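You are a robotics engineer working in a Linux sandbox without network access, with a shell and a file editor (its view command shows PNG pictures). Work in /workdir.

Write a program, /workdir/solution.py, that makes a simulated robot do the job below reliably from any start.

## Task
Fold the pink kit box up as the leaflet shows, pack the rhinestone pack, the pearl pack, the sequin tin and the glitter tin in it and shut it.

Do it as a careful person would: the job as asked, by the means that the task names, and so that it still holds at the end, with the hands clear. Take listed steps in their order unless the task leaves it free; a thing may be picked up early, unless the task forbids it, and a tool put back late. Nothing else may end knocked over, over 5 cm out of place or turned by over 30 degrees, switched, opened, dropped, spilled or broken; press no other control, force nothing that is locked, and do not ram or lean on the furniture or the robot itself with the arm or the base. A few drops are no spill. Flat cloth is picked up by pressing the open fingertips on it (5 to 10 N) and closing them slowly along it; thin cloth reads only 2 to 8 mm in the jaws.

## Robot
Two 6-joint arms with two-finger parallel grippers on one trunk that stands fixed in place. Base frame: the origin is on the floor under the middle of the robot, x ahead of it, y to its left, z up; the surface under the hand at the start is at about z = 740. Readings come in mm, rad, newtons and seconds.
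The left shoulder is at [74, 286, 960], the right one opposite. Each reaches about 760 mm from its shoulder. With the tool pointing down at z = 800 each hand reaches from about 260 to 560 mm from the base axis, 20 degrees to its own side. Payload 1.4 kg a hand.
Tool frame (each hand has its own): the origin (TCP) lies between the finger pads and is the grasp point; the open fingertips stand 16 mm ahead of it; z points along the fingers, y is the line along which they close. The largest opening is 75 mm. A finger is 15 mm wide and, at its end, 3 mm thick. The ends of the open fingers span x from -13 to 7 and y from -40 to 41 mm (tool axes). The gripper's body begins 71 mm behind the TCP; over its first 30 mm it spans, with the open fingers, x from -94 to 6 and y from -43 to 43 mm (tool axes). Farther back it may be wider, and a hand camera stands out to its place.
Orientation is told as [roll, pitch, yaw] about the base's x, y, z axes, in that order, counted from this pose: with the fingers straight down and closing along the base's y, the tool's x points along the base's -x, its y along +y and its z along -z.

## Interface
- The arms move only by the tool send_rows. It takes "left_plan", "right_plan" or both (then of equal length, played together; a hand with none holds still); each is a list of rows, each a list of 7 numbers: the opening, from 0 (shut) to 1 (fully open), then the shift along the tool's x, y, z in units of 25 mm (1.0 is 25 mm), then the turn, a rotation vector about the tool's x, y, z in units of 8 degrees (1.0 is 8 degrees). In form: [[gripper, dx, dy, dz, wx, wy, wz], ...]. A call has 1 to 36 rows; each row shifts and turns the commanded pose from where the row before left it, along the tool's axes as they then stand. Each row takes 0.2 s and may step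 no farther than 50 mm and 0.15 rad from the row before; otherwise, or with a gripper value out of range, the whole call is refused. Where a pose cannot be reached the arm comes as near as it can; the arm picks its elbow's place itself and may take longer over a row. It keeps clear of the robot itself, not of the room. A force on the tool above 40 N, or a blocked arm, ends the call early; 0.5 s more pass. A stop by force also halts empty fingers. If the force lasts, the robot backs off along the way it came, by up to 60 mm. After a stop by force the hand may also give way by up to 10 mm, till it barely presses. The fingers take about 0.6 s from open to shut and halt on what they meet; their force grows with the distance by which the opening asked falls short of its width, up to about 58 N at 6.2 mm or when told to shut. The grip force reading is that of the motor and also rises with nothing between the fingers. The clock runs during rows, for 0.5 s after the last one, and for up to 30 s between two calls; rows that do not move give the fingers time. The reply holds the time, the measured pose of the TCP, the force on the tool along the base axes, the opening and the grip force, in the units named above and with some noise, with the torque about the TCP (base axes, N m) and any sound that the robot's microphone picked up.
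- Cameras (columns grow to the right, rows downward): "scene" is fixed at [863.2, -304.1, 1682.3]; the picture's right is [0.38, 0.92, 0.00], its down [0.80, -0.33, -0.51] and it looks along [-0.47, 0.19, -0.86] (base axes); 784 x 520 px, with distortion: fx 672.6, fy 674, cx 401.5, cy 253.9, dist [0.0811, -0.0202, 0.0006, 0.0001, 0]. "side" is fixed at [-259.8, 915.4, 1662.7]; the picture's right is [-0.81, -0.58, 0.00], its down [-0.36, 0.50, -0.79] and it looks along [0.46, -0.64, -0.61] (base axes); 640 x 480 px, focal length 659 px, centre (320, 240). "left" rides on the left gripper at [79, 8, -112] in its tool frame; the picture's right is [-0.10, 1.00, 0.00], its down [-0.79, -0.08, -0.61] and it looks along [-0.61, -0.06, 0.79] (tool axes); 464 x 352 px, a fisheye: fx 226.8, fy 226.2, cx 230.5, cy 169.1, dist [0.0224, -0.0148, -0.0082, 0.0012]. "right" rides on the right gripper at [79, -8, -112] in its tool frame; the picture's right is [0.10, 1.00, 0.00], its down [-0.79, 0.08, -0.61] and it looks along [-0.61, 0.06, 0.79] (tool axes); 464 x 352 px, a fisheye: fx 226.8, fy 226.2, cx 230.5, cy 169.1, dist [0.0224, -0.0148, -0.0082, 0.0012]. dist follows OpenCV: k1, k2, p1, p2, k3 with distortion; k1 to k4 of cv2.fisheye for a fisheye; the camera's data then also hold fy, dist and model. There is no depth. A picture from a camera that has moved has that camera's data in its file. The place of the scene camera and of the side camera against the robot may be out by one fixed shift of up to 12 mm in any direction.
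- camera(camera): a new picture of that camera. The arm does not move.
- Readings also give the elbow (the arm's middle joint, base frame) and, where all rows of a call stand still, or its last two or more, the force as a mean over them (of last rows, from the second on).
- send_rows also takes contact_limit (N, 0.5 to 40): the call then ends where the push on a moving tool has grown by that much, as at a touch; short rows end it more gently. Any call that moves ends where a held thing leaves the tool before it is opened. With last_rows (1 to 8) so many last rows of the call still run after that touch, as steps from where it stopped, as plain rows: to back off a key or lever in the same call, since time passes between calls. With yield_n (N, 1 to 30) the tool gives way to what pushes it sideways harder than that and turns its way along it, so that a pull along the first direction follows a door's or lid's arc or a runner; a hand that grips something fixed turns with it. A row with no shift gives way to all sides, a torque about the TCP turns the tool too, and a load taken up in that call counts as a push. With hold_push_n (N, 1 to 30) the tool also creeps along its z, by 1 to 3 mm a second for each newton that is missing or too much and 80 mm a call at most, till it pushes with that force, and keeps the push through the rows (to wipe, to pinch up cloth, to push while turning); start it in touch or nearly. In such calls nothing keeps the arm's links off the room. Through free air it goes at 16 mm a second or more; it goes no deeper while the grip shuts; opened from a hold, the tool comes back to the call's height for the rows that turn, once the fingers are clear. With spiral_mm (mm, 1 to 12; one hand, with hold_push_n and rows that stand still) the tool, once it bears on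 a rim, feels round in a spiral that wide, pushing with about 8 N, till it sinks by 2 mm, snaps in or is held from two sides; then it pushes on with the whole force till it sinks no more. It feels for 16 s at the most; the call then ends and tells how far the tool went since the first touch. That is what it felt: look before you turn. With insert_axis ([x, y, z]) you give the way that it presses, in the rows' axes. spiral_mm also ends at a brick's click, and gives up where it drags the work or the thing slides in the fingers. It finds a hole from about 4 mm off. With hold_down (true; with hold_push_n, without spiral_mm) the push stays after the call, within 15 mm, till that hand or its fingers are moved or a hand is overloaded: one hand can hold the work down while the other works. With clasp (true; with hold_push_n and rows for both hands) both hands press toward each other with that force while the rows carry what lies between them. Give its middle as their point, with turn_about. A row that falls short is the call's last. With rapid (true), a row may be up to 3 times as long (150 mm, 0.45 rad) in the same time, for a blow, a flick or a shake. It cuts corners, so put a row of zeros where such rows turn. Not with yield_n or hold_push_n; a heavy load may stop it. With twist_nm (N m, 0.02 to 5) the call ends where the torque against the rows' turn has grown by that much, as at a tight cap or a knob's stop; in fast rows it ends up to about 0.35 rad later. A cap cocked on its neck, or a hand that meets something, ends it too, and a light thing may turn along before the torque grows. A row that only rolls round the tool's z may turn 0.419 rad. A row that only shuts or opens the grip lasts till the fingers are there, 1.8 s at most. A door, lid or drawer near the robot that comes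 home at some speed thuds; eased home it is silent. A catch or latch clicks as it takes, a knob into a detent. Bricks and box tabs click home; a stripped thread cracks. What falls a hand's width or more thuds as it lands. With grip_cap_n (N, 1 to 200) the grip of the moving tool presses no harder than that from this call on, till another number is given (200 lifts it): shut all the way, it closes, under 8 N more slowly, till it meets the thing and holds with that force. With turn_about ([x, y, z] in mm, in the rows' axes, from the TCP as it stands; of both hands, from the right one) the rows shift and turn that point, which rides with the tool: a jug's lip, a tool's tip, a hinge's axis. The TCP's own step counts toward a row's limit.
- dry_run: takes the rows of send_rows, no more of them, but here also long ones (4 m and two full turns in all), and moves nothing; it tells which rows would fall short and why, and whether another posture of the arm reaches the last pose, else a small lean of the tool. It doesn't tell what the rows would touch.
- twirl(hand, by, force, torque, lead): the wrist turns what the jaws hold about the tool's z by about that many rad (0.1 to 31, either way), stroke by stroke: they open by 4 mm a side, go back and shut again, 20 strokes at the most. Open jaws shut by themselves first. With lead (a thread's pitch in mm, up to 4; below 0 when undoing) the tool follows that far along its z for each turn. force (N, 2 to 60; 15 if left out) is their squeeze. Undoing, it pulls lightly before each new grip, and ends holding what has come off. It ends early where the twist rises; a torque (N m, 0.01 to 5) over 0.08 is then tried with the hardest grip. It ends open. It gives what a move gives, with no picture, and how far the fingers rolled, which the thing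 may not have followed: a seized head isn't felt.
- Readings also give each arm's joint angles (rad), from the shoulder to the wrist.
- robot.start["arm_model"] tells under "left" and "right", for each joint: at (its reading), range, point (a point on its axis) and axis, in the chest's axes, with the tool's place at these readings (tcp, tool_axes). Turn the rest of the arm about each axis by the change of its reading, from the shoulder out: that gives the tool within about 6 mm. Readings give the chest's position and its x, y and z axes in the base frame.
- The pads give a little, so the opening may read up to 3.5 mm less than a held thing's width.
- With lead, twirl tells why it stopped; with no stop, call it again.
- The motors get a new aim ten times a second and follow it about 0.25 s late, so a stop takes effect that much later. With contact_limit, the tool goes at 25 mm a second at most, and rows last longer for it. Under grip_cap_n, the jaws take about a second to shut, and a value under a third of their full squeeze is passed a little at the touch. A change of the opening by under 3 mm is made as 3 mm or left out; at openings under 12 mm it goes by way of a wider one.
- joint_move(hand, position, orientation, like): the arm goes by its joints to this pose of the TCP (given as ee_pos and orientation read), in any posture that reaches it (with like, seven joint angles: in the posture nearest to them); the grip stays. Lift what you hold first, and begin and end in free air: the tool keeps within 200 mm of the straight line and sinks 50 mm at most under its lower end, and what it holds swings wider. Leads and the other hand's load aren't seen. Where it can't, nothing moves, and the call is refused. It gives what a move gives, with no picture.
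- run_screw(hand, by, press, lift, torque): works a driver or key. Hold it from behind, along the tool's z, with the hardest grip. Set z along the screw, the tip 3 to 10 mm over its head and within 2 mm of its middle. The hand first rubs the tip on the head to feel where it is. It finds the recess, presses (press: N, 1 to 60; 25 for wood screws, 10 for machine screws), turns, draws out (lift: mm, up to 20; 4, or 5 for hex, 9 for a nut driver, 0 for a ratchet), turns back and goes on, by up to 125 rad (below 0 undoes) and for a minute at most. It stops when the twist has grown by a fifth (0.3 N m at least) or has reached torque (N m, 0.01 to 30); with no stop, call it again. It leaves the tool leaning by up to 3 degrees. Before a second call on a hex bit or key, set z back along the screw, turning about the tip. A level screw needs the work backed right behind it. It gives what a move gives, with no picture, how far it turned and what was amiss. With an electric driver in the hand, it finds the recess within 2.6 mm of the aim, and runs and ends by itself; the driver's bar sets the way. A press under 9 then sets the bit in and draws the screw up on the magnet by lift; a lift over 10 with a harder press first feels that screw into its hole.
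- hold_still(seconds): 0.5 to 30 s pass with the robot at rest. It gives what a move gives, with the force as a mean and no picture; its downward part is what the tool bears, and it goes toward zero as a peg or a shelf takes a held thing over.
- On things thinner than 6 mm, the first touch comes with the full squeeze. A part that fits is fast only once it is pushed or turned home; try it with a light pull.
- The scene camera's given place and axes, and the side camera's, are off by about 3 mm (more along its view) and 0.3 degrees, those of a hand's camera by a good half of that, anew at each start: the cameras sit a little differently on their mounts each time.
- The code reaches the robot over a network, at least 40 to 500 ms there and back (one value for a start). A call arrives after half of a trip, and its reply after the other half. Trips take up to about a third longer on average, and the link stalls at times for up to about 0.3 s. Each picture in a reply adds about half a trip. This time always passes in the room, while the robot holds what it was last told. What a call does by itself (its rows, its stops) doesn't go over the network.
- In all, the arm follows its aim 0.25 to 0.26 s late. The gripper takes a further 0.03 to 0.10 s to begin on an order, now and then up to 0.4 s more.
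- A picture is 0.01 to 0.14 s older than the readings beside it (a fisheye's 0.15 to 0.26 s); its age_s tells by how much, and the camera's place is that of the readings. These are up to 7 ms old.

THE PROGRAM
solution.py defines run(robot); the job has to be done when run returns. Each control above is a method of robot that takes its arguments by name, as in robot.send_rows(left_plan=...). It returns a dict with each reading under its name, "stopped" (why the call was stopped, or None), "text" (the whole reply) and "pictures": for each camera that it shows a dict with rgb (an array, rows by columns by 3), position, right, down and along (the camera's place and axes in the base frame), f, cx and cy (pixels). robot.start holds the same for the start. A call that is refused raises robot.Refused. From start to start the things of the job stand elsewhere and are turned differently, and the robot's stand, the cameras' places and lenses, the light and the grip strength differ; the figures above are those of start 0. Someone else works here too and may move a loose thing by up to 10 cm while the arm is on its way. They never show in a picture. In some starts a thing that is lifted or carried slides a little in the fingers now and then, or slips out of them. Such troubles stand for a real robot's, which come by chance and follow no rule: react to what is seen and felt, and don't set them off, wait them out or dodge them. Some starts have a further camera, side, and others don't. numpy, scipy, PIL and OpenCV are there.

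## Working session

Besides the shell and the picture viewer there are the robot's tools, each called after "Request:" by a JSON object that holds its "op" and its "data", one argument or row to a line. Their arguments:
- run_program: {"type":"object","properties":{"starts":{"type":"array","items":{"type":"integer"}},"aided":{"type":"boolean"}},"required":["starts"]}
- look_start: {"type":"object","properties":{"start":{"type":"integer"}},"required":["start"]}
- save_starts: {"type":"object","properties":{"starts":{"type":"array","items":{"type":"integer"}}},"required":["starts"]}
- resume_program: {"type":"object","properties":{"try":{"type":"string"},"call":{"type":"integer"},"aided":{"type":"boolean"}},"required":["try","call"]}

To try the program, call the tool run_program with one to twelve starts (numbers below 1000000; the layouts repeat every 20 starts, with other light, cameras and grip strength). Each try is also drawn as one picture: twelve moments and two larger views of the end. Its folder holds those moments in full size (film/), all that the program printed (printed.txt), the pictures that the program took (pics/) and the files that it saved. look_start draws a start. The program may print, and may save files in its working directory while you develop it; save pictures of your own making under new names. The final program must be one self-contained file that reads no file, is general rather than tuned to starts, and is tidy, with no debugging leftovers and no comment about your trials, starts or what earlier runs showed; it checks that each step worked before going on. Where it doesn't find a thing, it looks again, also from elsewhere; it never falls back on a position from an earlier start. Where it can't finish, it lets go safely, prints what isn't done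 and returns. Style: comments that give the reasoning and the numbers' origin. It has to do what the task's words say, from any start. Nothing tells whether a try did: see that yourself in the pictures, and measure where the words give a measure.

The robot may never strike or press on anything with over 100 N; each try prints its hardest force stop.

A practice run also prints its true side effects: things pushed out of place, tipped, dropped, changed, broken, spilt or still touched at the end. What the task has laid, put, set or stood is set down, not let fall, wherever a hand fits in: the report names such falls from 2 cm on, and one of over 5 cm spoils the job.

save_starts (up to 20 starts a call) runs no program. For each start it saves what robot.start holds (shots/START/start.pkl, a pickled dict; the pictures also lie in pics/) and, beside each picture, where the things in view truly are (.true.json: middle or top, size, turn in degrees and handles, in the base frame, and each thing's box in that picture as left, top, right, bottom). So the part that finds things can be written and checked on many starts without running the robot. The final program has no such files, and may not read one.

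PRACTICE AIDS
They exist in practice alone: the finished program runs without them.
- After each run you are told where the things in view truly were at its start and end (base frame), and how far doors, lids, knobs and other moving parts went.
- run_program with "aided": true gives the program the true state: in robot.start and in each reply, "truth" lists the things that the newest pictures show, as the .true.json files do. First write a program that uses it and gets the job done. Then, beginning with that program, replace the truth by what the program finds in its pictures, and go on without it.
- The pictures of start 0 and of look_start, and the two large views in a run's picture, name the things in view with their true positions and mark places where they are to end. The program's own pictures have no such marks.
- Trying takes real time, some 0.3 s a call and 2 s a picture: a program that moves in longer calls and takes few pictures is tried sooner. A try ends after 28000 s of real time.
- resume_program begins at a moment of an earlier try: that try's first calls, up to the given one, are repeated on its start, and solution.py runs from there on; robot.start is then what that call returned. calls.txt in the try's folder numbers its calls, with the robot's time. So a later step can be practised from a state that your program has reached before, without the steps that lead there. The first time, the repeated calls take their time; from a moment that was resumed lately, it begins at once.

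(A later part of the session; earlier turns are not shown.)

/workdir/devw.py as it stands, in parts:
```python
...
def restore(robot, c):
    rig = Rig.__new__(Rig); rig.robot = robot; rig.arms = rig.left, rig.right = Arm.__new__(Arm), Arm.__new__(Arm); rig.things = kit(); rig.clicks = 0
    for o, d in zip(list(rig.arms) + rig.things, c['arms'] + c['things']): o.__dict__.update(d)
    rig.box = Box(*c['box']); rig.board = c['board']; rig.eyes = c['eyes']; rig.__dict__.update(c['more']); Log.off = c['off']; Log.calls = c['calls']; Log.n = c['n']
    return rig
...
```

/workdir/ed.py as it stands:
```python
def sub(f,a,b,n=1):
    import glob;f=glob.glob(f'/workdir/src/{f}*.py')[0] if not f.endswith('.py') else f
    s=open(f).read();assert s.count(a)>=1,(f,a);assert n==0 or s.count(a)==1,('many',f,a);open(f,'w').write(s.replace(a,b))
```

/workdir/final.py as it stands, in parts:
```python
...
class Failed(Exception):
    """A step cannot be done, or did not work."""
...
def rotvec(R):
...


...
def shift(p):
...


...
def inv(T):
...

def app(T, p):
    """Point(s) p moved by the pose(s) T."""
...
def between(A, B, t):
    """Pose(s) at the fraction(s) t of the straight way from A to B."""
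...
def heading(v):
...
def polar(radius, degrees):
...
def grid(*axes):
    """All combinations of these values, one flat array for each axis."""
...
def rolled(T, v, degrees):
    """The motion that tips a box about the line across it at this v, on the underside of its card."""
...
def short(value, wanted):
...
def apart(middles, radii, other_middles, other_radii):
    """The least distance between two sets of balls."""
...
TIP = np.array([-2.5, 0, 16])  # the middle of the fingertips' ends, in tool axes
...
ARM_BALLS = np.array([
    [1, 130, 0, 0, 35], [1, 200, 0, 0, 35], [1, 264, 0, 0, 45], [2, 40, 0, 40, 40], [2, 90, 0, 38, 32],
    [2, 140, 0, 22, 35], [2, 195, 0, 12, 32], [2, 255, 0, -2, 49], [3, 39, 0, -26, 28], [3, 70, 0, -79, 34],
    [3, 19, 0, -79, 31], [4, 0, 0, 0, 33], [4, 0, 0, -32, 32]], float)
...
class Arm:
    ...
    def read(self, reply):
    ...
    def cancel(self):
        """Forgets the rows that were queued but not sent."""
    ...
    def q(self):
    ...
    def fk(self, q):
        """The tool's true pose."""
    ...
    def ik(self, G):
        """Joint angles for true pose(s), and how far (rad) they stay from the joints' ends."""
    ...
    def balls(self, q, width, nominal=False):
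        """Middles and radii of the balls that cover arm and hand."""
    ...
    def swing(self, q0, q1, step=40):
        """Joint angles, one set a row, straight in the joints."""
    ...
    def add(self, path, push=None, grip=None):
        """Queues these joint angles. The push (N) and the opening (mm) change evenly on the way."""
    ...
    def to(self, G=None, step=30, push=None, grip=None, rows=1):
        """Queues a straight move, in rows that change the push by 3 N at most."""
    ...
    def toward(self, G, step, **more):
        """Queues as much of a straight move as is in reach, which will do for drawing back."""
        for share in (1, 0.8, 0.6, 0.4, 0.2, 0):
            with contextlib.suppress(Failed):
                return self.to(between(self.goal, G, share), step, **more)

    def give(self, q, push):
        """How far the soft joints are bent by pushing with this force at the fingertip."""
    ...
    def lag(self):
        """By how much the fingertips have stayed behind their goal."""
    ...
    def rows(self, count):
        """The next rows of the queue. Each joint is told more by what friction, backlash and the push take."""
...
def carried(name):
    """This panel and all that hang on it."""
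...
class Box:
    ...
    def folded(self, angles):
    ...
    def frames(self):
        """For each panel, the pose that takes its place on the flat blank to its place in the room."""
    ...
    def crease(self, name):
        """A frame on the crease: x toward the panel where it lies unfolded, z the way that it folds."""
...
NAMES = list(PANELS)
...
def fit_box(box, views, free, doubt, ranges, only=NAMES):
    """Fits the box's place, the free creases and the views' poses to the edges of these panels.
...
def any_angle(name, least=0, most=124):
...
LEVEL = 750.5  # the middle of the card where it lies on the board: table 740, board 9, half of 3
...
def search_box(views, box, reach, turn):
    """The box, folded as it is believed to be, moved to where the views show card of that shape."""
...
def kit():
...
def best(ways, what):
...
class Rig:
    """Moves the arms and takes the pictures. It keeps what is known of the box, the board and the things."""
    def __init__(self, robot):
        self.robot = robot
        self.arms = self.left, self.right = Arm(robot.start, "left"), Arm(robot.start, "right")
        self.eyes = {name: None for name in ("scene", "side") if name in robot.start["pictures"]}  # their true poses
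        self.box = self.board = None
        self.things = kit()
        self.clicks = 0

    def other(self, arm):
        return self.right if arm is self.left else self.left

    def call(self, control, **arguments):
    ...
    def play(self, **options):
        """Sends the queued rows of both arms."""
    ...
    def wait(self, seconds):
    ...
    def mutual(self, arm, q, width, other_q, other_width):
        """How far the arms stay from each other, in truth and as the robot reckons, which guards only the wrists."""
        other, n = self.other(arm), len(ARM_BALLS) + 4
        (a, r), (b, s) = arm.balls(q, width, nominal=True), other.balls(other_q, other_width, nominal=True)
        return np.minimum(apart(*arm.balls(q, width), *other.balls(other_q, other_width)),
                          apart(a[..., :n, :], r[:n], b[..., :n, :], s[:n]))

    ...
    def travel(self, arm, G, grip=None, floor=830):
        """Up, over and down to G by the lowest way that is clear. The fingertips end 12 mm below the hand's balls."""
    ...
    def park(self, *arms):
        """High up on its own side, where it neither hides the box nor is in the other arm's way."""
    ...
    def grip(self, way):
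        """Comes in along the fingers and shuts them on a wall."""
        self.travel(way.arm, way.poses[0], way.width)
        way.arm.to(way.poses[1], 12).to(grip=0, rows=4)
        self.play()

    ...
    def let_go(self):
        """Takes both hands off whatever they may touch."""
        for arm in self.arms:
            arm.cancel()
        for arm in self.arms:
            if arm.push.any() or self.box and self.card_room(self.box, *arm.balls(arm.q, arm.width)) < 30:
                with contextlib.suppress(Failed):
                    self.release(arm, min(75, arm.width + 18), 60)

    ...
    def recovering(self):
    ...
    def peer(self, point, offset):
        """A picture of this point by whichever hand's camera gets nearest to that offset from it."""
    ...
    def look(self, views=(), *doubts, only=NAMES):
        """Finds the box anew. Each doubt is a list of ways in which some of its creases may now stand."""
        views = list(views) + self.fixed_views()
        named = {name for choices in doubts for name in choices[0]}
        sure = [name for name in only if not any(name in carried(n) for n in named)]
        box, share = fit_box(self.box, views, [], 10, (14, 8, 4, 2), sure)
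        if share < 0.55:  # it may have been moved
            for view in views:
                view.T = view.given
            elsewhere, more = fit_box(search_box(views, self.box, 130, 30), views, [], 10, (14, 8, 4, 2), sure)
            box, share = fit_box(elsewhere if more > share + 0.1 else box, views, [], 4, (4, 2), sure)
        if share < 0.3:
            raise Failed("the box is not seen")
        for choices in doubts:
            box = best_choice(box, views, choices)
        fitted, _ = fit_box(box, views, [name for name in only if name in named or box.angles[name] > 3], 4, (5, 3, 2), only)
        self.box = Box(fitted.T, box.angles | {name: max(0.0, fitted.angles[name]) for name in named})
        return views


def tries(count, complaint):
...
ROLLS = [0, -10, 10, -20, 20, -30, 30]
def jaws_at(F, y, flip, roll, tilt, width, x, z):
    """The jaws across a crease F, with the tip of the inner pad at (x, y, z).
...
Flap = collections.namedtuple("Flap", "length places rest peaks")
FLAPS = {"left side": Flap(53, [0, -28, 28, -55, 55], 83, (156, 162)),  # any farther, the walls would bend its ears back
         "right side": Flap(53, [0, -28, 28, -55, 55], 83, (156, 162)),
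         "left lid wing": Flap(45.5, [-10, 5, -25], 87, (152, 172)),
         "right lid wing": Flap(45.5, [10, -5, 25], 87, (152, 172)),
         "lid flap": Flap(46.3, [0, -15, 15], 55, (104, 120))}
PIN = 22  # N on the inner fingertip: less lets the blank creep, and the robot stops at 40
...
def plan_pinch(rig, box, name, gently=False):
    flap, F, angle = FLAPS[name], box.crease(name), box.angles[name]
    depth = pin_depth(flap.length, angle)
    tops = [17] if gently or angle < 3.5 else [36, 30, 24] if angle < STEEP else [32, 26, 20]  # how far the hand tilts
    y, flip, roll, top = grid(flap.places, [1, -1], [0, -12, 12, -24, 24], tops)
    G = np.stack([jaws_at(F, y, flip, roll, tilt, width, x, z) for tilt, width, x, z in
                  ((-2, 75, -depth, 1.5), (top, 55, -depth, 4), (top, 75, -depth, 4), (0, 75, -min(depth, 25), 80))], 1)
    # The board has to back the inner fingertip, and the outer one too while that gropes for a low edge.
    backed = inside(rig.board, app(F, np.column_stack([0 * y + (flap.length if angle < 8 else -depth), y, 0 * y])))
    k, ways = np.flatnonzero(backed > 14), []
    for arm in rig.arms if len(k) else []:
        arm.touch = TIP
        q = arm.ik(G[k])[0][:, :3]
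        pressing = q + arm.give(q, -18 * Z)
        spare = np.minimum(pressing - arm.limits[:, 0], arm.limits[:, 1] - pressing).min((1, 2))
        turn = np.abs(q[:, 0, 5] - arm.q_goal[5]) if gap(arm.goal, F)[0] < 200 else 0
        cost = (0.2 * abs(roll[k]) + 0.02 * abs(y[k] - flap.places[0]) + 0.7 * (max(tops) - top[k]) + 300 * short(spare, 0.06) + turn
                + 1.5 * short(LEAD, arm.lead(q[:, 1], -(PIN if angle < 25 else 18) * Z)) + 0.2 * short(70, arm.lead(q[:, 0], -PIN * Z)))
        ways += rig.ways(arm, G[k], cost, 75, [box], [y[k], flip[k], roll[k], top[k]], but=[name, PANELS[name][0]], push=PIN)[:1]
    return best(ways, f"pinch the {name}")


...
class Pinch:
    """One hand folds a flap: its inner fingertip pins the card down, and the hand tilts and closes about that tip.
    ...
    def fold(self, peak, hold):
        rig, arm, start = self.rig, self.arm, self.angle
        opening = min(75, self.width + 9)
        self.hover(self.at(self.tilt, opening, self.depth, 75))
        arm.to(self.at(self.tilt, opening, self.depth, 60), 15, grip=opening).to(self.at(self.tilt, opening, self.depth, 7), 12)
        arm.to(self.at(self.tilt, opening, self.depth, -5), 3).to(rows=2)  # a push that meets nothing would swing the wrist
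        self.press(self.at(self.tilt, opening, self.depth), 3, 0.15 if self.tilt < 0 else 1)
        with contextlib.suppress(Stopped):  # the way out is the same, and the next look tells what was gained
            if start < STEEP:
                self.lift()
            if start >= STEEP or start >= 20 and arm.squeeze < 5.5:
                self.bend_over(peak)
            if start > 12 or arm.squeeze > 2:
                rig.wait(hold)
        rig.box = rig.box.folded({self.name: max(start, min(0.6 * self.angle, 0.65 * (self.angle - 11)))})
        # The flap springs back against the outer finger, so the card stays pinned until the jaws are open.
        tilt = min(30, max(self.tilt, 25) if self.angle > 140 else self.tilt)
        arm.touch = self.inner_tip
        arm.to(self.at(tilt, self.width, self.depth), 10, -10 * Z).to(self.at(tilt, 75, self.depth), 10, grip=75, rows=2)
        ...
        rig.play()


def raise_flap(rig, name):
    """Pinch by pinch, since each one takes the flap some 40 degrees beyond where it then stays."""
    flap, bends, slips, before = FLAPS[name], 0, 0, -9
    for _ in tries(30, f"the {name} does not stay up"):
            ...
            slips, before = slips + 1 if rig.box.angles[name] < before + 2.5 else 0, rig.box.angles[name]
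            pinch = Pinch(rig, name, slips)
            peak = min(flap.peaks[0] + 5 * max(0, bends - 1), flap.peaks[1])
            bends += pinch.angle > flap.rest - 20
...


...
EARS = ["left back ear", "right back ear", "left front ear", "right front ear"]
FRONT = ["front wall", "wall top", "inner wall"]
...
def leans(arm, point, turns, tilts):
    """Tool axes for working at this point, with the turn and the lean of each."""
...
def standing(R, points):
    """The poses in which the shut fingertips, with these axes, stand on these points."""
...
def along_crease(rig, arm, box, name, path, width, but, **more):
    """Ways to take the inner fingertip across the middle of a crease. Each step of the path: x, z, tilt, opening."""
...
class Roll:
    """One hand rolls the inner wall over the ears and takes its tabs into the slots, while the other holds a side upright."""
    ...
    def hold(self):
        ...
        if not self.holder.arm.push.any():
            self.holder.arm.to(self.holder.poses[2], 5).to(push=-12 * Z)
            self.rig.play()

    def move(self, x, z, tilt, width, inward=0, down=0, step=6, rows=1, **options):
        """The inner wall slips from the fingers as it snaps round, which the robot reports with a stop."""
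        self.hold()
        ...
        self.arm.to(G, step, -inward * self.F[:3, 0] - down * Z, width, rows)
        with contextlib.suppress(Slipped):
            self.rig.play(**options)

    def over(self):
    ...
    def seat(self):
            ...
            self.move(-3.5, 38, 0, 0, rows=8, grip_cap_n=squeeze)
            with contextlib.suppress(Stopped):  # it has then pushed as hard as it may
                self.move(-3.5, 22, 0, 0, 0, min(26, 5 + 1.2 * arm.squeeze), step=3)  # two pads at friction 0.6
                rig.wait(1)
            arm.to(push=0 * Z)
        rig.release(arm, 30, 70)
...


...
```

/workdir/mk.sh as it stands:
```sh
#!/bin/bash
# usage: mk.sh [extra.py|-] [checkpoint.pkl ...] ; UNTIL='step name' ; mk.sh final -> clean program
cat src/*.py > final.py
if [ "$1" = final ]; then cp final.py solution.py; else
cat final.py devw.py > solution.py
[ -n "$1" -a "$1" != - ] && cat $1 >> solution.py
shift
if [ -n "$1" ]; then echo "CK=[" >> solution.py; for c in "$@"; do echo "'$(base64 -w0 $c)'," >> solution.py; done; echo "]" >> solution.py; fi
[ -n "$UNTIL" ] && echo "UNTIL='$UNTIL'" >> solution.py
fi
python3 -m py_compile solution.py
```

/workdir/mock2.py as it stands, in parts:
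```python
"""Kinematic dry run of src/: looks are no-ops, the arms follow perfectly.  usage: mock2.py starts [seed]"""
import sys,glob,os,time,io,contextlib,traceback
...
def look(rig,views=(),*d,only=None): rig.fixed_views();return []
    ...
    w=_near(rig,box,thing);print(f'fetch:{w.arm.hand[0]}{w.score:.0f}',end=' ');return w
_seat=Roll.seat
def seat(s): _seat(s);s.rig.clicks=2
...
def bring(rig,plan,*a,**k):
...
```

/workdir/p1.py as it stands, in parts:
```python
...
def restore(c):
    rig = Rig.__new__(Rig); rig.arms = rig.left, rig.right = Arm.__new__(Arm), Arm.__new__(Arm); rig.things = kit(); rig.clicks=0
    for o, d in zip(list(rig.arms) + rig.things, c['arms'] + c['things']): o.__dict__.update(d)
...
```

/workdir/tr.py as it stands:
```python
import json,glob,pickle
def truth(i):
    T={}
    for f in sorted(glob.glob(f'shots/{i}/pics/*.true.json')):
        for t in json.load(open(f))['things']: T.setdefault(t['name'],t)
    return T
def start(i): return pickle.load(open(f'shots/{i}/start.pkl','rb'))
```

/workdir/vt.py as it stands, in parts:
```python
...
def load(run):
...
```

```bash
cd /workdir && cat > q5.py <<'E'
exec(open('p1.py').read().split("def plan_press")[0])
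import glob,sys
n=len(ARM_BALLS)+4
for run in sorted(r for p in sys.argv[1].split(',') for r in glob.glob(f'runs/{p}*')):
    try: R=pickle.load(open(run+'/rows.pkl','rb'));rig=restore(pickle.load(open(sorted(glob.glob(run+'/ck_*'))[0],'rb')))
    except Exception: continue
    L,Rr=rig.arms;out={}
    for c,ctl,who,t,A in R:
        if ctl!='send_rows' or np.linalg.norm(A[0]['pose'][:3,3]-A[1]['pose'][:3,3])>330: continue
        qs=[a.ik(d['goal'])[0] for a,d in zip(rig.arms,A)]
        cs=[q+a.give(q,d['push']) for a,q,d in zip(rig.arms,qs,A)]
        (a,r),(b,s)=L.balls(cs[0],20,nominal=True),Rr.balls(cs[1],20,nominal=True)
        D=np.linalg.norm(a[:n,None]-b[None,:n],axis=-1)-r[:n,None]-s[:n]
        k=next((w for w in who if w in('fold_ear','raise_front','lock_front','tuck','bring_lid_over')),who[2])
        v=(round(D.min()),tuple(map(int,np.unravel_index(D.argmin(),D.shape))),round(apart(*L.balls(A[0]['motors'],A[0]['w']),*Rr.balls(A[1]['motors'],A[1]['w']))))
        if v[0]<45: out[k]=min(out.get(k,v),v)
    print(run[5:],out)
E
python3 q5.py 049,050,060
```

```text
049_start0 {'fold_ear': (29, (14, 11), 31), 'lock_front': (42, (7, 9), 28)}
049_start1 {'lock_front': (44, (7, 9), 40)}
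049_start10 {'fold_ear': (38, (13, 9), 27), 'lock_front': (35, (7, 9), 34)}
049_start3 {}
050_start24 {}
050_start26 {'fold_ear': (37, (9, 9), 29), 'lock_front': (36, (9, 7), 44)}
050_start31 {'fold_ear': (37, (9, 9), 34), 'lock_front': (36, (9, 9), 16)}
050_start33 {'lock_front': (42, (13, 9), 17)}
060_start40 {'fold_ear': (39, (9, 9), 66), 'lock_front': (40, (7, 9), 39)}
060_start42 {'fold_ear': (36, (9, 9), 75), 'lock_front': (37, (12, 9), 11)}
060_start47 {'fold_ear': (37, (9, 9), 42)}
060_start53 {}
```

```bash
cd /workdir && cp -r src src_060 && python3 - <<'E'
from ed import sub
# --- 3: escape
sub('02','''        """Queues as much of a straight move as is in reach, which will do for drawing back."""
        for share in (1, 0.8, 0.6, 0.4, 0.2, 0):
            with contextlib.suppress(Failed):
                return self.to(between(self.goal, G, share), step, **more)
''','''        """Queues a move that draws back. Where the straight one is out of reach, the hand may turn and fall short."""
        def misfit(q):
            T = self.fk(q)
            turn, spare = rotvec(T[:3, :3].T @ G[:3, :3]), self.ik(T)[1]
            return np.r_[app(T, TIP) - app(G, TIP), 80 * turn, 300 * short(spare, 0.2)]

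        try:
            return self.to(G, step, **more)
        except Failed:
            return self.add(self.swing(self.q_goal, least_squares(misfit, self.q_goal, max_nfev=40).x, step), **more)
''')
sub('10','''    G = np.stack([jaws_at(F, y, flip, roll, tilt, width, x, z) for tilt, width, x, z in
                  ((-2, 75, -depth, 1.5), (top, 55, -depth, 4), (top, 75, -depth, 4), (0, 75, -min(depth, 25), 80))], 1)
''','''    steps = [(-2, 75, -depth, 1.5), (top, 55 if angle < 20 else 15, -depth, 4), (top, 75, -depth, 4), (0, 75, -min(depth, 25), 80)]
    G = np.stack([jaws_at(F, y, flip, roll, tilt, width, x, z) for tilt, width, x, z in steps], 1)
''')
# --- 5: roll
sub('10','''        cost = (0.2 * abs(roll[k]) + 0.02''','''        slips = np.array([rig.slips[name, arm.hand, *choice] for choice in zip(flip[k], roll[k])])
        # A low edge slips off a fingertip that leans far along it, since only a corner of the pad gets down to it.
        cost = (0.2 * abs(roll[k]) + 25 * (angle < 7.5) * (abs(roll[k]) > 12) + 2 * slips + 0.02''')
sub('07','''        self.clicks = 0

''','''        self.clicks = 0
        self.holder = None  # the arm that last took hold of the box
        self.slips = collections.Counter()  # how often each way of pinching a flap has gained nothing

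''')
# --- 4: clearance, let go
sub('07','''apart(a[..., :n, :], r[:n], b[..., :n, :], s[:n]))''','''apart(a[..., :n, :], r[:n], b[..., :n, :], s[:n]) - 20)''')
sub('07','''"""How far the arms stay from each other, in truth and as the robot reckons, which guards only the wrists."""''',
 '''"""How far the arms stay from each other, in truth and as the robot reckons: it keeps the wrists 20 mm apart."""''')
sub('07','''        self.travel(way.arm, way.poses[0], way.width)
        way.arm.to(way.poses[1], 12)''','''        self.travel(way.arm, way.poses[0], way.width)
        self.holder = way.arm.to(way.poses[1], 12)''')
sub('07','''        """Takes both hands off whatever they may touch."""
        for arm in self.arms:
            arm.cancel()
        for arm in self.arms:''','''        """Takes both hands off whatever they may touch; the holder last, since the box may cling to the other one."""
        for arm in self.arms:
            arm.cancel()
        for arm in sorted(self.arms, key=lambda arm: arm is self.holder):''')
sub('07','min(75, arm.width + 18), 60)','min(75, arm.width + 18), 95)')
sub('07','''        if share < 0.55:  # it may have been moved
            for view in views:
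                view.T = view.given
            elsewhere, more = fit_box(search_box(views, self.box, 130, 30), views, [], 10, (14, 8, 4, 2), sure)
            box, share = fit_box(elsewhere if more > share + 0.1 else box, views, [], 4, (4, 2), sure)
''','''        for enough, reach, turn in ((0.55, 130, 30), (0.3, 400, 90)):
            if share < enough:  # it may have been moved
                for view in views:
                    view.T = view.given
                elsewhere, more = fit_box(search_box(views, self.box, reach, turn), views, [], 10, (14, 8, 4, 2), sure)
                box, share = fit_box(elsewhere if more > share + 0.1 else box, views, [], 4, (4, 2), sure)
''')
sub('11','''            self.holder.arm.to(self.holder.poses[2], 5).to(push=-12 * Z)
            self.rig.play()
''','''            self.holder.arm.to(self.holder.poses[2], 5).to(push=-12 * Z)
            with contextlib.suppress(Stopped):  # its grip alone will then do
                self.rig.play()
''')
sub('11','''        """The inner wall slips from the fingers as it snaps round, which the robot reports with a stop."""''',
'''        """Goes on after a stop: the robot reports one when the inner wall snaps round, or when it may push no harder."""''')
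sub('11','''        with contextlib.suppress(Slipped):
            self.rig.play(**options)''','''        with contextlib.suppress(Stopped):
            self.rig.play(**options)''')
sub('11','''            with contextlib.suppress(Stopped):  # it has then pushed as hard as it may
                self.move(-3.5, 22, 0, 0, 0, min(26, 5 + 1.2 * arm.squeeze), step=3)  # two pads at friction 0.6
                rig.wait(1)
''','''            self.move(-3.5, 22, 0, 0, 0, min(26, 5 + 1.2 * arm.squeeze), step=3)  # two pads at friction 0.6
            rig.wait(1)
''')
sub('10','''            pinch = Pinch(rig, name, slips)
''','''            if slips:
                rig.slips[name, pinch.arm.hand, pinch.flip, pinch.roll] += 1
            pinch = Pinch(rig, name, slips)
''')
sub('10','flap, bends, slips, before = FLAPS[name], 0, 0, -9','flap, bends, slips, before, pinch = FLAPS[name], 0, 0, -9, None')
sub('10','Flap(46.3, [0, -15, 15], 55, (104, 120))','Flap(46.3, [0, -15, 15], 63, (114, 122))')
sub('devw.py',"rig.things = kit(); rig.clicks = 0","rig.things = kit(); rig.clicks = 0; rig.holder = None; rig.slips = collections.Counter()")
sub('p1.py',"rig.clicks=0","rig.clicks=0;rig.holder=None;rig.slips=collections.Counter()")
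E
python3 -V; grep -n "pinch lf\|lf=" runs/060_start4[07]/log.txt runs/049_start1/log.txt runs/050_start24/log.txt | grep -v "tuck\|shut" | cut -c1-130 | sed 's/runs\///; s/log.txt//'
```

```text
Python 3.13.15
060_start40/:58:[545 1279s] L50 inspect (363,100,-0) e(-0,-1,-0) lf=0/0
060_start40/:59:[554 1308s]  pinch lf l y0 f1 r0 t17: 0>27 g 0,8,16,14,12,10,7,6
060_start40/:60:[562 1315s] L51 inspect (362,99,-0) e(-1,-1,-0) lf=9/10
060_start40/:61:[576 1354s]  pinch lf l y0 f1 r0 t36: 9>60 g 0,8,6,10,9,6,7,4,1,4,16,15,14
060_start40/:62:[584 1361s] L52 inspect (362,92,-0) e(-1,-0,-0) lf=24/27
060_start40/:63:[602 1406s]  pinch lf l y0 f1 r0 t36: 24>118 g 0,6,9,8,8,8,6,4,2,2,2,0,0,0,0,0,0
060_start40/:64:[610 1413s] L53 inspect (362,83,-0) e(-0,-0,-0) lf=59/58
060_start47/:61:[547 1292s] L51 inspect (396,95,2) e(-0,-0,-0) lf=0/0
060_start47/:62:[556 1321s]  pinch lf l y0 f1 r0 t17: 0>27 g 0,3,16,15,12,10,6,6
060_start47/:63:[564 1328s] L52 inspect (396,95,2) e(-0,0,-0) lf=9/10
060_start47/:64:[577 1363s]  pinch lf l y0 f1 r0 t36: 9>60 g 0,7,14,11,8,4,5,4,4,4,16,16
060_start47/:65:[585 1370s] L53 inspect (396,90,2) e(-0,-0,-0) lf=25/26
060_start47/:67:[598 1398s]  pinch lf l y0 f1 r0 t36: 25>81 g 0,11,4,0,0,2,5,2,3,0,0,0
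060_start47/:68:[606 1405s] L54 inspect (396,90,2) e(-1,0,-0) lf=38/37
060_start47/:69:[610 1430s]  pinch lf l y0 f1 r0 t32: 38>104 g 0,0,0
060_start47/:70:[618 1436s] L55 inspect (396,89,2) e(-0,0,-0) lf=61/61
049_start1/:68:[576 1290s] L54 inspect (370,134,9) e(-1,-0,0) lf=0/1
049_start1/:69:[584 1314s]  pinch lf l y0 f1 r0 t17: 0>27 g 0,15,13,11,8,5,5
049_start1/:70:[592 1321s] L55 inspect (370,134,9) e(-0,-1,0) lf=10/11
049_start1/:72:[605 1346s]  pinch lf l y0 f1 r0 t36: 10>58 g 0,14,15,9,4,5,1,6,5,0,0,0
049_start1/:73:[613 1353s] L56 inspect (370,130,9) e(0,0,-0) lf=23/24
049_start1/:74:[626 1385s]  pinch lf l y0 f1 r0 t36: 23>104 g 0,14,7,1,3,2,0,0,0,0,0,0
049_start1/:75:[634 1392s] L57 inspect (370,127,9) e(0,1,-0) lf=55/54
049_start1/:76:[638 1413s]  pinch lf l y0 f1 r0 t32: 55>104 g 0,0,0
049_start1/:77:[646 1419s] L58 inspect (370,127,9) e(-0,0,-0) lf=64/63
050_start24/:65:[519 1270s] L53 inspect (399,78,33) e(-2,-0,0) lf=0/0
050_start24/:66:[528 1300s]  pinch lf l y15 f1 r24 t17: 0>20 g 0,8,8,11,9,7,5,5
050_start24/:67:[536 1308s] L54 inspect (400,78,33) e(-1,-0,-0) lf=5/6
050_start24/:68:[553 1352s]  pinch lf l y-15 f1 r12 t36: 5>56 g 0,4,8,7,9,9,11,10,10,9,8,15,14,14,13,13
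050_start24/:69:[561 1360s] L55 inspect (402,73,33) e(-1,-0,-0) lf=26/25
050_start24/:70:[578 1405s]  pinch lf l y-15 f1 r12 t36: 26>98 g 0,7,7,9,8,8,8,5,7,5,7,7,14,12,10,9
050_start24/:71:[586 1413s] L56 inspect (406,67,32) e(-2,0,0) lf=40/39
050_start24/:72:[590 1438s]  pinch lf l y-15 f1 r12 t32: 40>104 g 0,0,0
050_start24/:73:[598 1446s] L57 inspect (406,66,32) e(-2,-1,0) lf=60/59
```

```bash
cd /workdir && cat > src/13_shut.py <<'E'
# ---------------------------------------------------------------- shutting

LID_FLAPS = ["lid flap", "left lid wing", "right lid wing"]
LID = carried("back wall")
TRAY = [name for name in NAMES if name not in LID]
LID_STATES = [{"back wall": wall, "lid": lid} for wall, lid in zip(*grid(np.arange(0, 91, 6.0), np.arange(0, 97, 6.0)))]
TUCK_STATES = [{"lid": lid, "lid flap": flap} for lid, flap in zip(*grid(np.arange(62, 87, 3.0), np.arange(32, 105, 6.0)))]
WALL, LID_LENGTH, BOX_LENGTH = 53, 163.5, 173
AJAR = (32, 26, 20, 16, 13)  # the lid's steps while its flap is held in; the flap's edge passes the wall's top at 17


def behind_lid(angle, radius):
    """x and z, from the back wall's crease, of a fingertip behind the lid. The wall turns by 90 degrees, then the lid."""
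    if angle <= 90:
        return polar(radius + WALL, angle) + polar(5, angle - 90)
    return polar(radius, angle) + [4 * math.sin(math.radians(angle)), WALL - 1.5 * math.cos(math.radians(angle))]


def straddle(ajar):
    """The open jaws with the inner fingertip on the lid and the outer one behind the back wall, 12 mm below its top."""
    outer, along = np.array([3.5, WALL - 12]), polar(1, 180 - ajar)
    p = polar(1.5, 90 - ajar) + [0, WALL] - outer
    p = p + along * (math.sqrt((p @ along) ** 2 - p @ p + 75 ** 2) - p @ along)
    return *(outer + p), heading(-p), 75


def on_flap(ajar, flap):
    """x and z, from the front wall's crease, of the shut fingertips on the flap's face, 32 mm down its 46."""
    hinge = [2.5 - BOX_LENGTH, WALL - 1.5]
    return hinge + polar(LID_LENGTH, ajar) + polar(32, ajar - flap) + polar(1.5, ajar - flap + 90)


def lid_path(box):
    """In under the lid's end, up behind it and down with it, the fingers leaning so that only their tips touch."""
    if box.angles["back wall"] + box.angles["lid"] > 70:
        # A lid that has been over before bends more easily than its wall, so the outer finger has to push that up.
        return [(x, z, -44, 75) for x, z in ((130, 150), (130, 93), (90, 93), (10, 93))] + [straddle(36)]
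    path = [(255, 130, -52, 0), (250, 22, -52, 0), (195, 22, -52, 0), (180, 40, -52, 0)]
    for angle in range(22, 143, 6):
        radius, tilt = np.interp(angle, [90, 136], [120, 58]), np.interp(angle, [45, 80, 110, 142], [-52, -42, -42, -28])
        path.append((*behind_lid(angle, radius), tilt, 0))
    return path + [(*behind_lid(142, 58), tilt, 75) for tilt in (-28, -44)] + [straddle(36)]


def tuck_path(ajar, flap, peak=114):
    """The flap is pushed in past the front wall by its face; its edge would stick on a finger."""
    points = [on_flap(ajar, flap) + [28, 25]] + [on_flap(ajar, angle) for angle in np.linspace(flap - 15, peak, 6)]
    points += [on_flap(lower, peak) for lower in AJAR[1:]]
    return [(*point, -35, 0) for point in points + [points[-1] + [45, 22], (85, 120)]]


def front_grips(rig, arm, box):
    """Ways to tip the tray up by its front wall, and then to hook a fingertip over that wall, clear of the lid's flap."""
    F, (flip, roll) = box.crease("front wall"), grid([1, -1], ROLLS)
    grip, hook = jaws_at(F, 0, flip, roll, 0, 0, -3.5, 30), jaws_at(F, 0, flip, roll, -35, 10, -5, 55)
    G = np.stack([grip @ shift(-45 * Z), grip, rolled(box.T, -88, 13) @ grip, shift(18 * Z) @ hook, hook], 1)
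    return rig.ways(arm, G, 0.2 * abs(roll), 28, [box], [], but=FRONT + EARS[2:] + ["base"], push=15)


def plan_tuck(rig, arm, box, *angles):
    return best(along_crease(rig, arm, box, "front wall", tuck_path(*angles), 0, NAMES), "tuck the flap in")


def plan_shut(rig, box):
    """The arm on the lid's side brings the lid over. The other one holds the tray and then tucks the flap in."""
    arm = min(rig.arms, key=lambda arm: np.linalg.norm(arm.foot - app(box.T, [0, 300, 0])))
    other, path = rig.other(arm), lid_path(box) + [straddle(ajar) for ajar in AJAR + (0,)]
    way = best(along_crease(rig, arm, box, "back wall", path, 0, NAMES, push=6), "bring the lid over")
    holder, tucker = best(front_grips(rig, other, box), "hold the tray"), plan_tuck(rig, other, box, AJAR[0], 68)
    clear = min(rig.mutual(arm, way.q[:-6], 75, holder.q[-1], 10).min(),
                rig.mutual(arm, way.q[-6:-1], 75, tucker.q[-7:-2], 0).min())
    if clear < 5:
        raise Failed("the arms would meet over the lid")
    return way._replace(score=0.5 * (way.score + holder.score + tucker.score) + 0.4 * short(clear, 30), holder=holder)


def bring_lid_over(rig, way):
    """Leaves the lid some 36 degrees ajar, held down by the inner fingertip, with the outer one behind the back wall."""
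    arm, holder, hold, path = way.arm, way.holder.arm, way.holder.poses, lid_path(rig.box)
    flat = app(rig.box.frames()["lid"], [0, 303, 0])[2] < LEVEL + 42
    rig.park(arm)
    if flat:
        rig.grip(way.holder)
        holder.to(hold[2], 4)
        rig.play()
    rig.travel(arm, way.poses[0], path[0][3], floor=900)
    arm.to(way.poses[1], 15).to(way.poses[2], 10)
    rig.play()
    if flat:
        holder.to(hold[1], 4).to(grip=24, rows=3).to(hold[0], 15)
        rig.play()
    else:
        rig.travel(holder, hold[0], 24)
    rig.look([rig.view(holder.hand)], only=TRAY)  # the tray shifts as it is put down
    hold, F = best(front_grips(rig, holder, rig.box), "hold the tray").poses, rig.box.crease("back wall")
    holder.to(hold[3], 15, grip=10).to(hold[4], 4, -3 * Z).to(push=-15 * Z)
    rig.play()
    for x, z, tilt, width in path[3:]:
        G = jaws_at(F, 0, *way.choice, tilt, width, x, z)
        arm.to(G, 8 if width else 12, grip=width, rows=5 if width else 1)
    rig.box = rig.box.folded({"back wall": 90, "lid": 51})
    rig.play()
    away = -rig.box.T[:3, 1]
    holder.to(push=0 * Z).to(shift(15 * away + 10 * Z) @ hold[4], 8)
    holder.toward(shift(60 * away + 30 * Z) @ hold[4], 20, grip=0).toward(shift(90 * away + 70 * Z) @ hold[4], 15)
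    rig.play()


def flap_is_in(box):
    x, _, z = app(inv(box.crease("front wall")) @ box.frames()["lid flap"], [0, 349.3, 0])  # its edge
    return x < -2 and z < WALL + 1


def tuck(rig, way):
    """The flap is held in, past upright, until its edge is below the front wall's top; then it rubs down that wall."""
    arm, tucker, inward, F = way.arm, rig.other(way.arm), rig.box.T[:3, 1], rig.box.crease("back wall")
    lid = [jaws_at(F, 0, *way.choice, tilt, width, x, z) for x, z, tilt, width in map(straddle, AJAR + (0,))]
    arm.touch = app(inv(lid[0]), app(F, np.insert(straddle(AJAR[0])[:2], 1, 0)))
    for tried in tries(4, "the lid's flap does not go in"):
        arm.to(lid[0], 4, -2 * Z)
        rig.play()
        rig.box = rig.box.folded({"lid": 56})
        rig.look([rig.view(tucker.hand)], any_angle("lid", 44, 70), any_angle("lid flap", 30, 90))
        push = plan_tuck(rig, tucker, rig.box, 90 - rig.box.angles["lid"], rig.box.angles["lid flap"], 114 + 4 * tried).poses
        tucker.to(push[0], 12).to(push[1], 6)
        for G, force in zip(push[2:7], (0, 1, 2, 2.5, 3)):  # what the crease takes; the other hand pushes back alike
            tucker.to(G, 20, force * (inward - Z / 3), rows=3)
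            arm.to(push=-force * inward - 2 * Z, rows=3)
        for G, beside in zip(lid[1:], push[7:-2]):
            arm.to(G, 20, rows=5)
            tucker.to(beside, 20, rows=5)
            rig.play()
            if landed := tucker.lag()[2] > 11:  # the flap's edge stands on the wall's top
                break
        tucker.to(shift(np.maximum(app(tucker.pose, TIP) - app(push[-3], TIP), 0) * Z) @ push[-2], 8, 0 * Z)
        arm.to(push=-2 * Z, rows=3)
        tucker.to(push[-1], 15)
        rig.play()
        rig.look([rig.view(tucker.hand)], TUCK_STATES)
        if not landed and flap_is_in(rig.box):
            break
    arm.to(lid[-1], 3, -12 * Z)
    rig.play()
    rig.wait(8)
    arm.to(push=0 * Z).toward(shift(70 * Z + 5 * inward) @ arm.goal, 8)
    arm.toward(shift(40 * Z + 90 * inward) @ arm.goal, 20)
    rig.box = rig.box.folded({"back wall": 89, "lid": 92, "lid flap": 86})
    rig.play()


def press_lid(rig):
    """With its flap in, the lid only has to be pushed home. Near its front, 8 N do that."""
    top, ways = app(rig.box.T, [0, -50, WALL]), []
    for arm in rig.arms:
        R, turn, by = leans(arm, top, np.arange(-90, 91, 30), [0, 15, 30])
        G = np.stack([standing(R, top + z * Z) for z in (65, 0)], 1)
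        ways += rig.ways(arm, G, 0.3 * by + 0.01 * abs(turn), 0, [rig.box], [], but=NAMES, push=8)[:1]
    way = best(ways, "press the lid")
    rig.park(rig.other(way.arm))
    rig.travel(way.arm, way.poses[0], 0)
    way.arm.to(way.poses[1], 5).to(push=-8 * Z)
    rig.play()
    rig.wait(10)
    way.arm.to(push=0 * Z).to(way.poses[0], 10)
    rig.play()


def shut(rig):
    for tried in tries(6, "the lid does not stay shut"):
        with rig.recovering():
            rig.park(*rig.arms)
            rig.look([], LID_STATES)
            if tried:
                rig.look([rig.peer(app(rig.box.T, [0, -50, 50]), rig.box.T[:3, :3] @ [-60, -130, 230])], LID_STATES)
            ajar = 180 - rig.box.angles["back wall"] - rig.box.angles["lid"]
            if ajar < 3 and rig.box.angles["back wall"] > 80:
                return
            if ajar < 16:
                press_lid(rig)
            else:
                way = bring(rig, lambda box: plan_shut(rig, box))
                bring_lid_over(rig, way)
                tuck(rig, way)


# ---------------------------------------------------------------- the job

STEPS = ([("finding the blank", get_ready), ("the sides", raise_sides), ("the ears", fold_ears),
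          ("the front wall", raise_front), ("the inner wall", lock_front)]
         + [(f"the {name}", functools.partial(raise_flap, name=name)) for name in LID_FLAPS]
         + [(f"packing the {thing.name}", functools.partial(pack, name=thing.name)) for thing in kit()]
         + [("shutting the lid", shut)])


def run(robot):
    rig = Rig(robot)
    for i, (what, step) in enumerate(STEPS):
        try:
            step(rig)
        except Failed as trouble:
            rig.let_go()
            print(f"Gave up: {trouble}. Not done: {', '.join(what for what, _ in STEPS[i:])}.")
            break
        print("Done:", what)
    with contextlib.suppress(Failed):
        rig.park(*rig.arms)
E
python3 - <<'E'
import sys;sys.path.insert(0,'/workdir')
from ed import sub
sub('mock2.py',"_seat=Roll.seat","flap_is_in=lambda box:True\n_seat=Roll.seat")
E
(python3 mock2.py 0,1,2,3,4,5,6,7,8,9 1 > mock_a.txt &  python3 mock2.py 10,11,12,13,14,15,16,17,18,19 1 > mock_b.txt; wait) 2>&1 | tail; cat mock_a.txt mock_b.txt
```

```text
Still running in the background as job /tmp/bash_jobs.1000/d1dfbc538ee9 (pid 9641).
```

```bash
cd /workdir; cat mock_a.txt mock_b.txt | cut -c1-520
```

```text
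0 [1424s 180p cpu 61] l0 l0 l6 l3 drag(397,105,0) l0 l7 l9 l6 l4 | fold_:l23/10 fold_:l22/11 fold_:r15/2 fold_:r18/8 | raise:r0 | __ini:r2 | l0 l0 l6 l4 | l1 l2 l7 l4 | l0 l15 l19 l8 l5 l8 | pack:r2 | pack:r3 | pack:l0 | pack:r11 | drag(398,60,0) shut:l6 
1 [1441s 187p cpu 68] l0 l1 l7 l4 drag(399,217,-1) l3 l11 l7 l4 | fold_:l15/1 fold_:l10/4 fold_:r11/3 fold_:l24/10 | raise:r0 | drag(398,127,-1) __ini:r3 | l0 l0 l6 l4 | drag(413,127,-1) l0 l0 l7 l4 | drag(368,127,-1) l0 l15 l12 l7 l4 | pack:r2 | pack:r4 | pack:r10 | pack:l1 | drag(397,82,-1) shut:l4 
2 [1451s 185p cpu 55] l0 l3 l7 l4 l6 drag(397,83,0) l3 l13 l13 l6 l4 | fold_:l12/5 fold_:l9/3 fold_:r7/0 fold_:r12/3 | raise:r0 | __ini:r2 | l0 l0 l5 l3 | drag(382,68,0) l0 l15 l18 l4 l8 | pack:r2 | pack:r3 | pack:r6 | pack:r8 | drag(397,83,10) shut:l10 
3 [1421s 181p cpu 70] l0 l4 l6 l4 drag(384,202,0) l0 l4 l7 l5 l5 | fold_:l6/2 drag(354,201,0) fold_:l27/15 fold_:r16/3 fold_:r21/9 | raise:r0 | __ini:r3 | l0 l0 l6 l4 | l1 l2 l7 l5 | drag(386,97,10) l0 l14 l12 l7 l4 | pack:r1 | pack:r3 | pack:l1 | pack:r10 | shut:l5 
4 [1412s 179p cpu 85] l0 l0 l5 l3 l4 l4 l8 l4 | drag(403,82,19) fold_:l24/12 fold_:l4/0 fold_:r3/0 fold_:l32/13 | raise:r4 | __ini:r8 | l3 l3 l5 l3 | drag(403,39,10) l8 l8 l9 l3 | l0 l3 l5 l3 | pack:l6 | fetch:l35 fetch:l35 fetch:l27 pack:l7 | pack:r5 | fetch:r37 fetch:r37 fetch:r29 pack:r11 | drag(478,7,19) shut:l12 
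5 [1387s 176p cpu 53] l0 l1 l7 l3 drag(388,89,10) l0 l5 l5 l3 | fold_:l28/15 fold_:l3/0 fold_:r6/0 fold_:r22/10 | raise:r0 | __ini:r3 | l0 l0 l5 l3 | drag(403,74,0) l0 l0 l7 l4 | l4 l15 l16 l8 l5 l8 | pack:r3 | pack:r6 | pack:l1 | shut:l8 
6 [1534s 198p cpu 57] l0 l7 l8 l8 l6 l9 drag(406,141,10) l1 l9 l9 l5 l3 | fold_:l14/8 fold_:l9/3 fold_:r4/0 fold_:r27/13 | raise:r0 | __ini:r7 | l0 l0 l5 l3 | drag(421,81,0) l0 l3 l8 l5 | drag(391,96,0) l0 l16 l19 l8 l4 l4 | pack:r7 | pack:r1 | pack:r14 | pack:l7 | drag(406,66,0) shut:l8 
7 [1348s 167p cpu 57] l1 l5 l7 l4 drag(372,100,0) l2 l3 l6 l4 | fold_:l20/9 fold_:l16/3 fold_:r12/3 fold_:r25/11 | raise:r0 | __ini:r3 | l0 l0 l6 l4 | l2 l3 l6 l4 | l2 l13 l9 l5 l8 | pack:r4 | pack:r8 | pack:r12 | shut:l9 
8 [1399s 175p cpu 64] l0 l1 l6 l3 l5 l20 l20 l8 l4 l3 | fold_:l13/1 fold_:l20/10 fold_:l28/2 fold_:r5/1 | raise:r2 | __ini:r12 | l0 l0 l5 l3 | l0 l0 l7 l4 | drag(388,79,0) l3 l13 l8 l4 l8 | pack:r0 | pack:r2 | pack:r11 | pack:l17 | shut:l7 
10 [1350s 166p cpu 57] r0 l2 l7 l5 l2 l13 l14 l6 l4 | fold_:l14/8 fold_:l13/5 fold_:r6/0 fold_:r12/5 | raise:r0 | __ini:r2 | l0 l0 l6 l4 | l2 l3 l6 l4 | l2 l13 l9 l5 l8 | pack:r0 | pack:l2 | pack:r5 | pack:r6 | shut:l4 
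11 [1406s 182p cpu 81] l0 l3 l5 l3 drag(345,172,0) l13 l11 l9 l5 | fold_:l26/10 fold_:l25/14 fold_:r19/6 fold_:r21/9 | raise:r0 | __ini:r10 | l0 l0 l5 l3 | l7 l7 l8 l4 | l0 l11 l9 l6 l3 | drag(345,52,0) pack:r12 | drag(330,37,0) pack:r16 | pack:r5 | drag(390,-7,10) pack:r26 | shut:l0 
12 [1442s 186p cpu 110] l0 l0 l6 l4 drag(376,224,0) l12 l8 l11 l6 | fold_:l39/12 fold_:l12/3 fold_:r16/1 drag(316,104,0) fold_:r11/4 | raise:r0 | __ini:r9 | l2 l1 l6 l4 | drag(376,74,0) l12 l9 l12 l4 | drag(391,74,10) l1 l15 l7 l5 | pack:r5 | fetch:r27 fetch:r27 fetch:r19 pack:r10 | pack:l1 | pack:l10 | drag(391,44,0) shut:l10 
13 [1475s 194p cpu 61] l0 l7 l10 l10 l7 l11 drag(441,79,9) l5 l30 l30 l7 l4 | fold_:l6/3 fold_:l8/2 fold_:r4/1 fold_:r26/11 | raise:r0 | __ini:r6 | l0 l0 l4 l2 | drag(396,79,-11) l0 l2 l6 l3 | drag(396,79,-1) l3 l15 l16 l4 l8 | pack:r9 | pack:r3 | pack:l2 | pack:r11 | drag(396,79,9) shut:l6 
14 [1394s 177p cpu 83] l0 l3 l5 l3 drag(387,87,0) l0 l1 l6 l4 l4 | fold_:l12/4 drag(357,87,0) fold_:l25/12 fold_:r21/7 fold_:r25/11 | raise:r0 | __ini:r3 | l0 l0 l5 l3 | l7 l7 l7 l3 | l0 l9 l6 l3 | pack:r1 | pack:r4 | pack:l0 | pack:r8 | drag(402,57,0) shut:l6 
15 [1363s 171p cpu 49] l2 l2 l6 l4 l0 l11 l11 l7 l4 | fold_:l11/2 fold_:l15/7 fold_:r9/3 fold_:l25/11 | raise:r0 | __ini:r11 | l0 l0 l6 l4 | l0 l1 l8 l6 | l0 l21 l13 l7 l4 | pack:r14 | pack:r12 | pack:l6 | pack:l3 | drag(403,62,0) shut:l10 
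16 [1566s 202p cpu 69] l0 l8 l8 l8 l8 l7 l9 drag(402,169,10) l1 l13 l13 l7 l3 | fold_:l12/3 fold_:l12/3 fold_:r5/0 fold_:l29/14 | raise:r0 | __ini:r7 | l0 l0 l5 l3 | drag(417,94,0) l0 l4 l8 l5 | drag(372,109,0) l0 l26 l21 l9 l7 l4 | pack:l0 | pack:r3 | pack:r5 | pack:l5 | drag(402,79,10) shut:l10 
17 [1464s 189p cpu 62] l0 l3 l7 l5 l6 drag(394,81,0) l1 l10 l12 l4 l4 | fold_:l18/9 fold_:l5/1 fold_:r6/0 fold_:r12/3 | raise:r0 | __ini:r2 | l0 l0 l6 l4 | drag(409,81,0) l0 l0 l7 l5 | l3 l21 l20 l8 l5 l8 | pack:r3 | pack:r10 | pack:r11 | drag(394,66,0) shut:l9 
```

```bash
cd /workdir && python3 - <<'E'
from ed import sub
sub('13','if ajar < 3 and','if ajar < 2 + tried and')
E
./mk.sh && timeout 500 python3 mock3.py 5 2>&1 | tail -5 | cut -c1-300
```

```text
letting go: no arm can hold the tray
letting go: no arm can hold the tray
letting go: no arm can hold the tray
letting go: no arm can hold the tray
[963 1744s] GAVE UP the lid does not stay shut
```

```bash
cd /workdir && cat mock3.py | cut -c1-220; tail -22 log.txt | cut -c1-220; tail -n2 mock_a.txt mock_b.txt | cut -c1-400
```

```text
"""Smoke test of solution.py (dev build) with drawn pictures: the world is what the program believes. usage: mock3.py start"""
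import sys,os
os.environ['OMP_NUM_THREADS']=os.environ['OPENBLAS_NUM_THREADS']='1'
from tr import *
N=int(sys.argv[1]);S=start(N);TR=truth(N)
exec(compile(open('solution.py').read(),'solution.py','exec'));os.makedirs('/tmp/m3',exist_ok=True);os.chdir('/tmp/m3')
_init=Rig.__init__
def init(s,r): _init(s,r);r.rig=s
Rig.__init__=init
b=TR['pink kit box'];bd=TR['teal project board'];BD=pose(rot(Z,(bd['yaw']+180)%180-90),bd['centre'][:2]+[749])
class Robot:
    class Refused(Exception): pass
    def __init__(s):
        s.start=S;s.last={k:v for k,v in S.items() if k!='pictures'};s.T=pose(rot(Z,b['yaw']),b['centre'][:2]+[750.5]);s.th={t.name:pose(rot(Z,TR[t.name]['yaw']),TR[t.name]['centre']) for t in kit()};s.fresh=True
        s.true={h:Arm(S,h) for h in('left','right')}
    def send_rows(s,**k):
        for a in s.rig.arms:
            if (p:=k.get(a.hand+'_plan')):
                s.last[a.hand+'_joint angles']=list(np.insert(a.sent[0]-a.backlash*a.way,2,0));s.last[a.hand+'_width']=75*p[-1][0] or 40*any(f.name=='pick' for f in traceback.extract_stack());s.last[a.hand+'_grasp_force'
        s.last['clock']+=.8+.2*n;return dict(s.last)
    def hold_still(s,seconds): s.last['clock']+=seconds;return dict(s.last)
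    def camera(s,camera):
        p=dict(S['pictures'][camera]);rig=s.rig;names=[f.name for f in traceback.extract_stack()]
        if camera in s.true:
            a=s.true[camera];T=a.nominal(np.array(s.last[camera+'_joint angles'])[JOINTS])@a.mount;p.update(position=T[:3,3],right=T[:3,0],down=T[:3,1],along=T[:3,2])
        c=Cam(p);im=np.full(c.rgb.shape,150,np.uint8)
        if 'drag' in names: s.T=rig.box.T
        for t in rig.things:
            if t.T is not None and gap(t.T,s.th[t.name])[0]>30: s.th[t.name]=pose(rot(Z,heading(t.T[:3,0])),t.T[:3,3])
        def poly(P,col):
            P=np.vstack([np.linspace(a,b,12) for a,b in zip(P,np.roll(P,-1,0))]);cv2.fillPoly(im,[np.int32(c.project(P)*16)],[float(x) for x in col],cv2.LINE_AA,4)
        poly(app(BD,np.array([[-1,-1,0],[1,-1,0],[1,1,0],[-1,1,0]])*np.r_[BOARD,0]),(40,120,120))
        box=Box(s.T,rig.box.angles);F=box.frames();L=[]
        for n,P in box.outlines().items():
            up=np.sign((c.T[:3,3]-P[0])@F[n][:3,2]);L.append((P[:,2].max()>LEVEL+5,-np.linalg.norm(P.mean(0)-c.T[:3,3]),P+1.5*up*F[n][:3,2],np.array([240,165,175])*(.7+.3*up*F[n][:3,2]@unit([.3,.5,1]))))
        for t,col in zip(kit(),((130,50,180),(50,150,60),(30,70,190),(210,160,20))):
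            P=app(s.th[t.name],t.corners);k=cv2.convexHull(c.project(P).astype('f4'),returnPoints=False)[:,0];L.append((True,-np.linalg.norm(P.mean(0)-c.T[:3,3]),P[k],col))
        for _,_,P,col in sorted(L,key=lambda x:x[:2]): poly(P,col)
        p['rgb']=im;return dict(text='',pictures={camera:p})
run(Robot())
[507 0s] [[-1.0000e-02 -1.4000e-01  9.9000e-01  2.7021e+02]
 [ 1.0000e+00 -0.0000e+00  1.0000e-02  2.0092e+02]
 [-0.0000e+00  9.9000e-01  1.4000e-01  7.7675e+02]
 [ 0.0000e+00  0.0000e+00  0.0000e+00  1.0000e+00]]
==> mock_a.txt <==
8 [1399s 175p cpu 64] l0 l1 l6 l3 l5 l20 l20 l8 l4 l3 | fold_:l13/1 fold_:l20/10 fold_:l28/2 fold_:r5/1 | raise:r2 | __ini:r12 | l0 l0 l5 l3 | l0 l0 l7 l4 | drag(388,79,0) l3 l13 l8 l4 l8 | pack:r0 | pack:r2 | pack:r11 | pack:l17 | shut:l7 
9 [1351s 167p cpu 56] l4 l4 l5 l3 l0 l7 l9 l3 | fold_:l17/9 fold_:l15/7 fold_:r13/3 fold_:r27/11 | raise:r0 | __ini:r13 | l0 l0 l5 l3 | l3 l4 l7 l3 | l0 l15 l9 l6 l3 | pack:l-0 | pack:r13 | pack:l3 | pack:l10 | drag(396,78,0) shut:l10 

==> mock_b.txt <==
18 [1428s 177p cpu 62] l2 l2 l6 l4 l1 l12 l7 l4 | fold_:l6/1 fold_:l25/13 fold_:r11/2 fold_:l25/9 | raise:r0 | drag(362,79,0) __ini:r5 | l0 l0 l6 l4 | drag(391,125,0) l7 l7 l8 l3 | l0 l15 l18 l5 l8 | drag(348,49,0) pack:r9 | pack:r3 | pack:r1 | pack:l5 | shut:l8 
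19 [1361s 172p cpu 60] l0 l0 l7 l4 drag(402,184,0) l0 l11 l5 l3 | fold_:l18/2 fold_:l10/3 fold_:r4/1 fold_:l24/9 | raise:r0 | __ini:r11 | l0 l0 l5 l3 | l0 l0 l7 l5 | drag(402,79,0) l1 l13 l8 l4 l8 | pack:r3 | pack:r4 | pack:l0 | pack:l6 | shut:l5 
```

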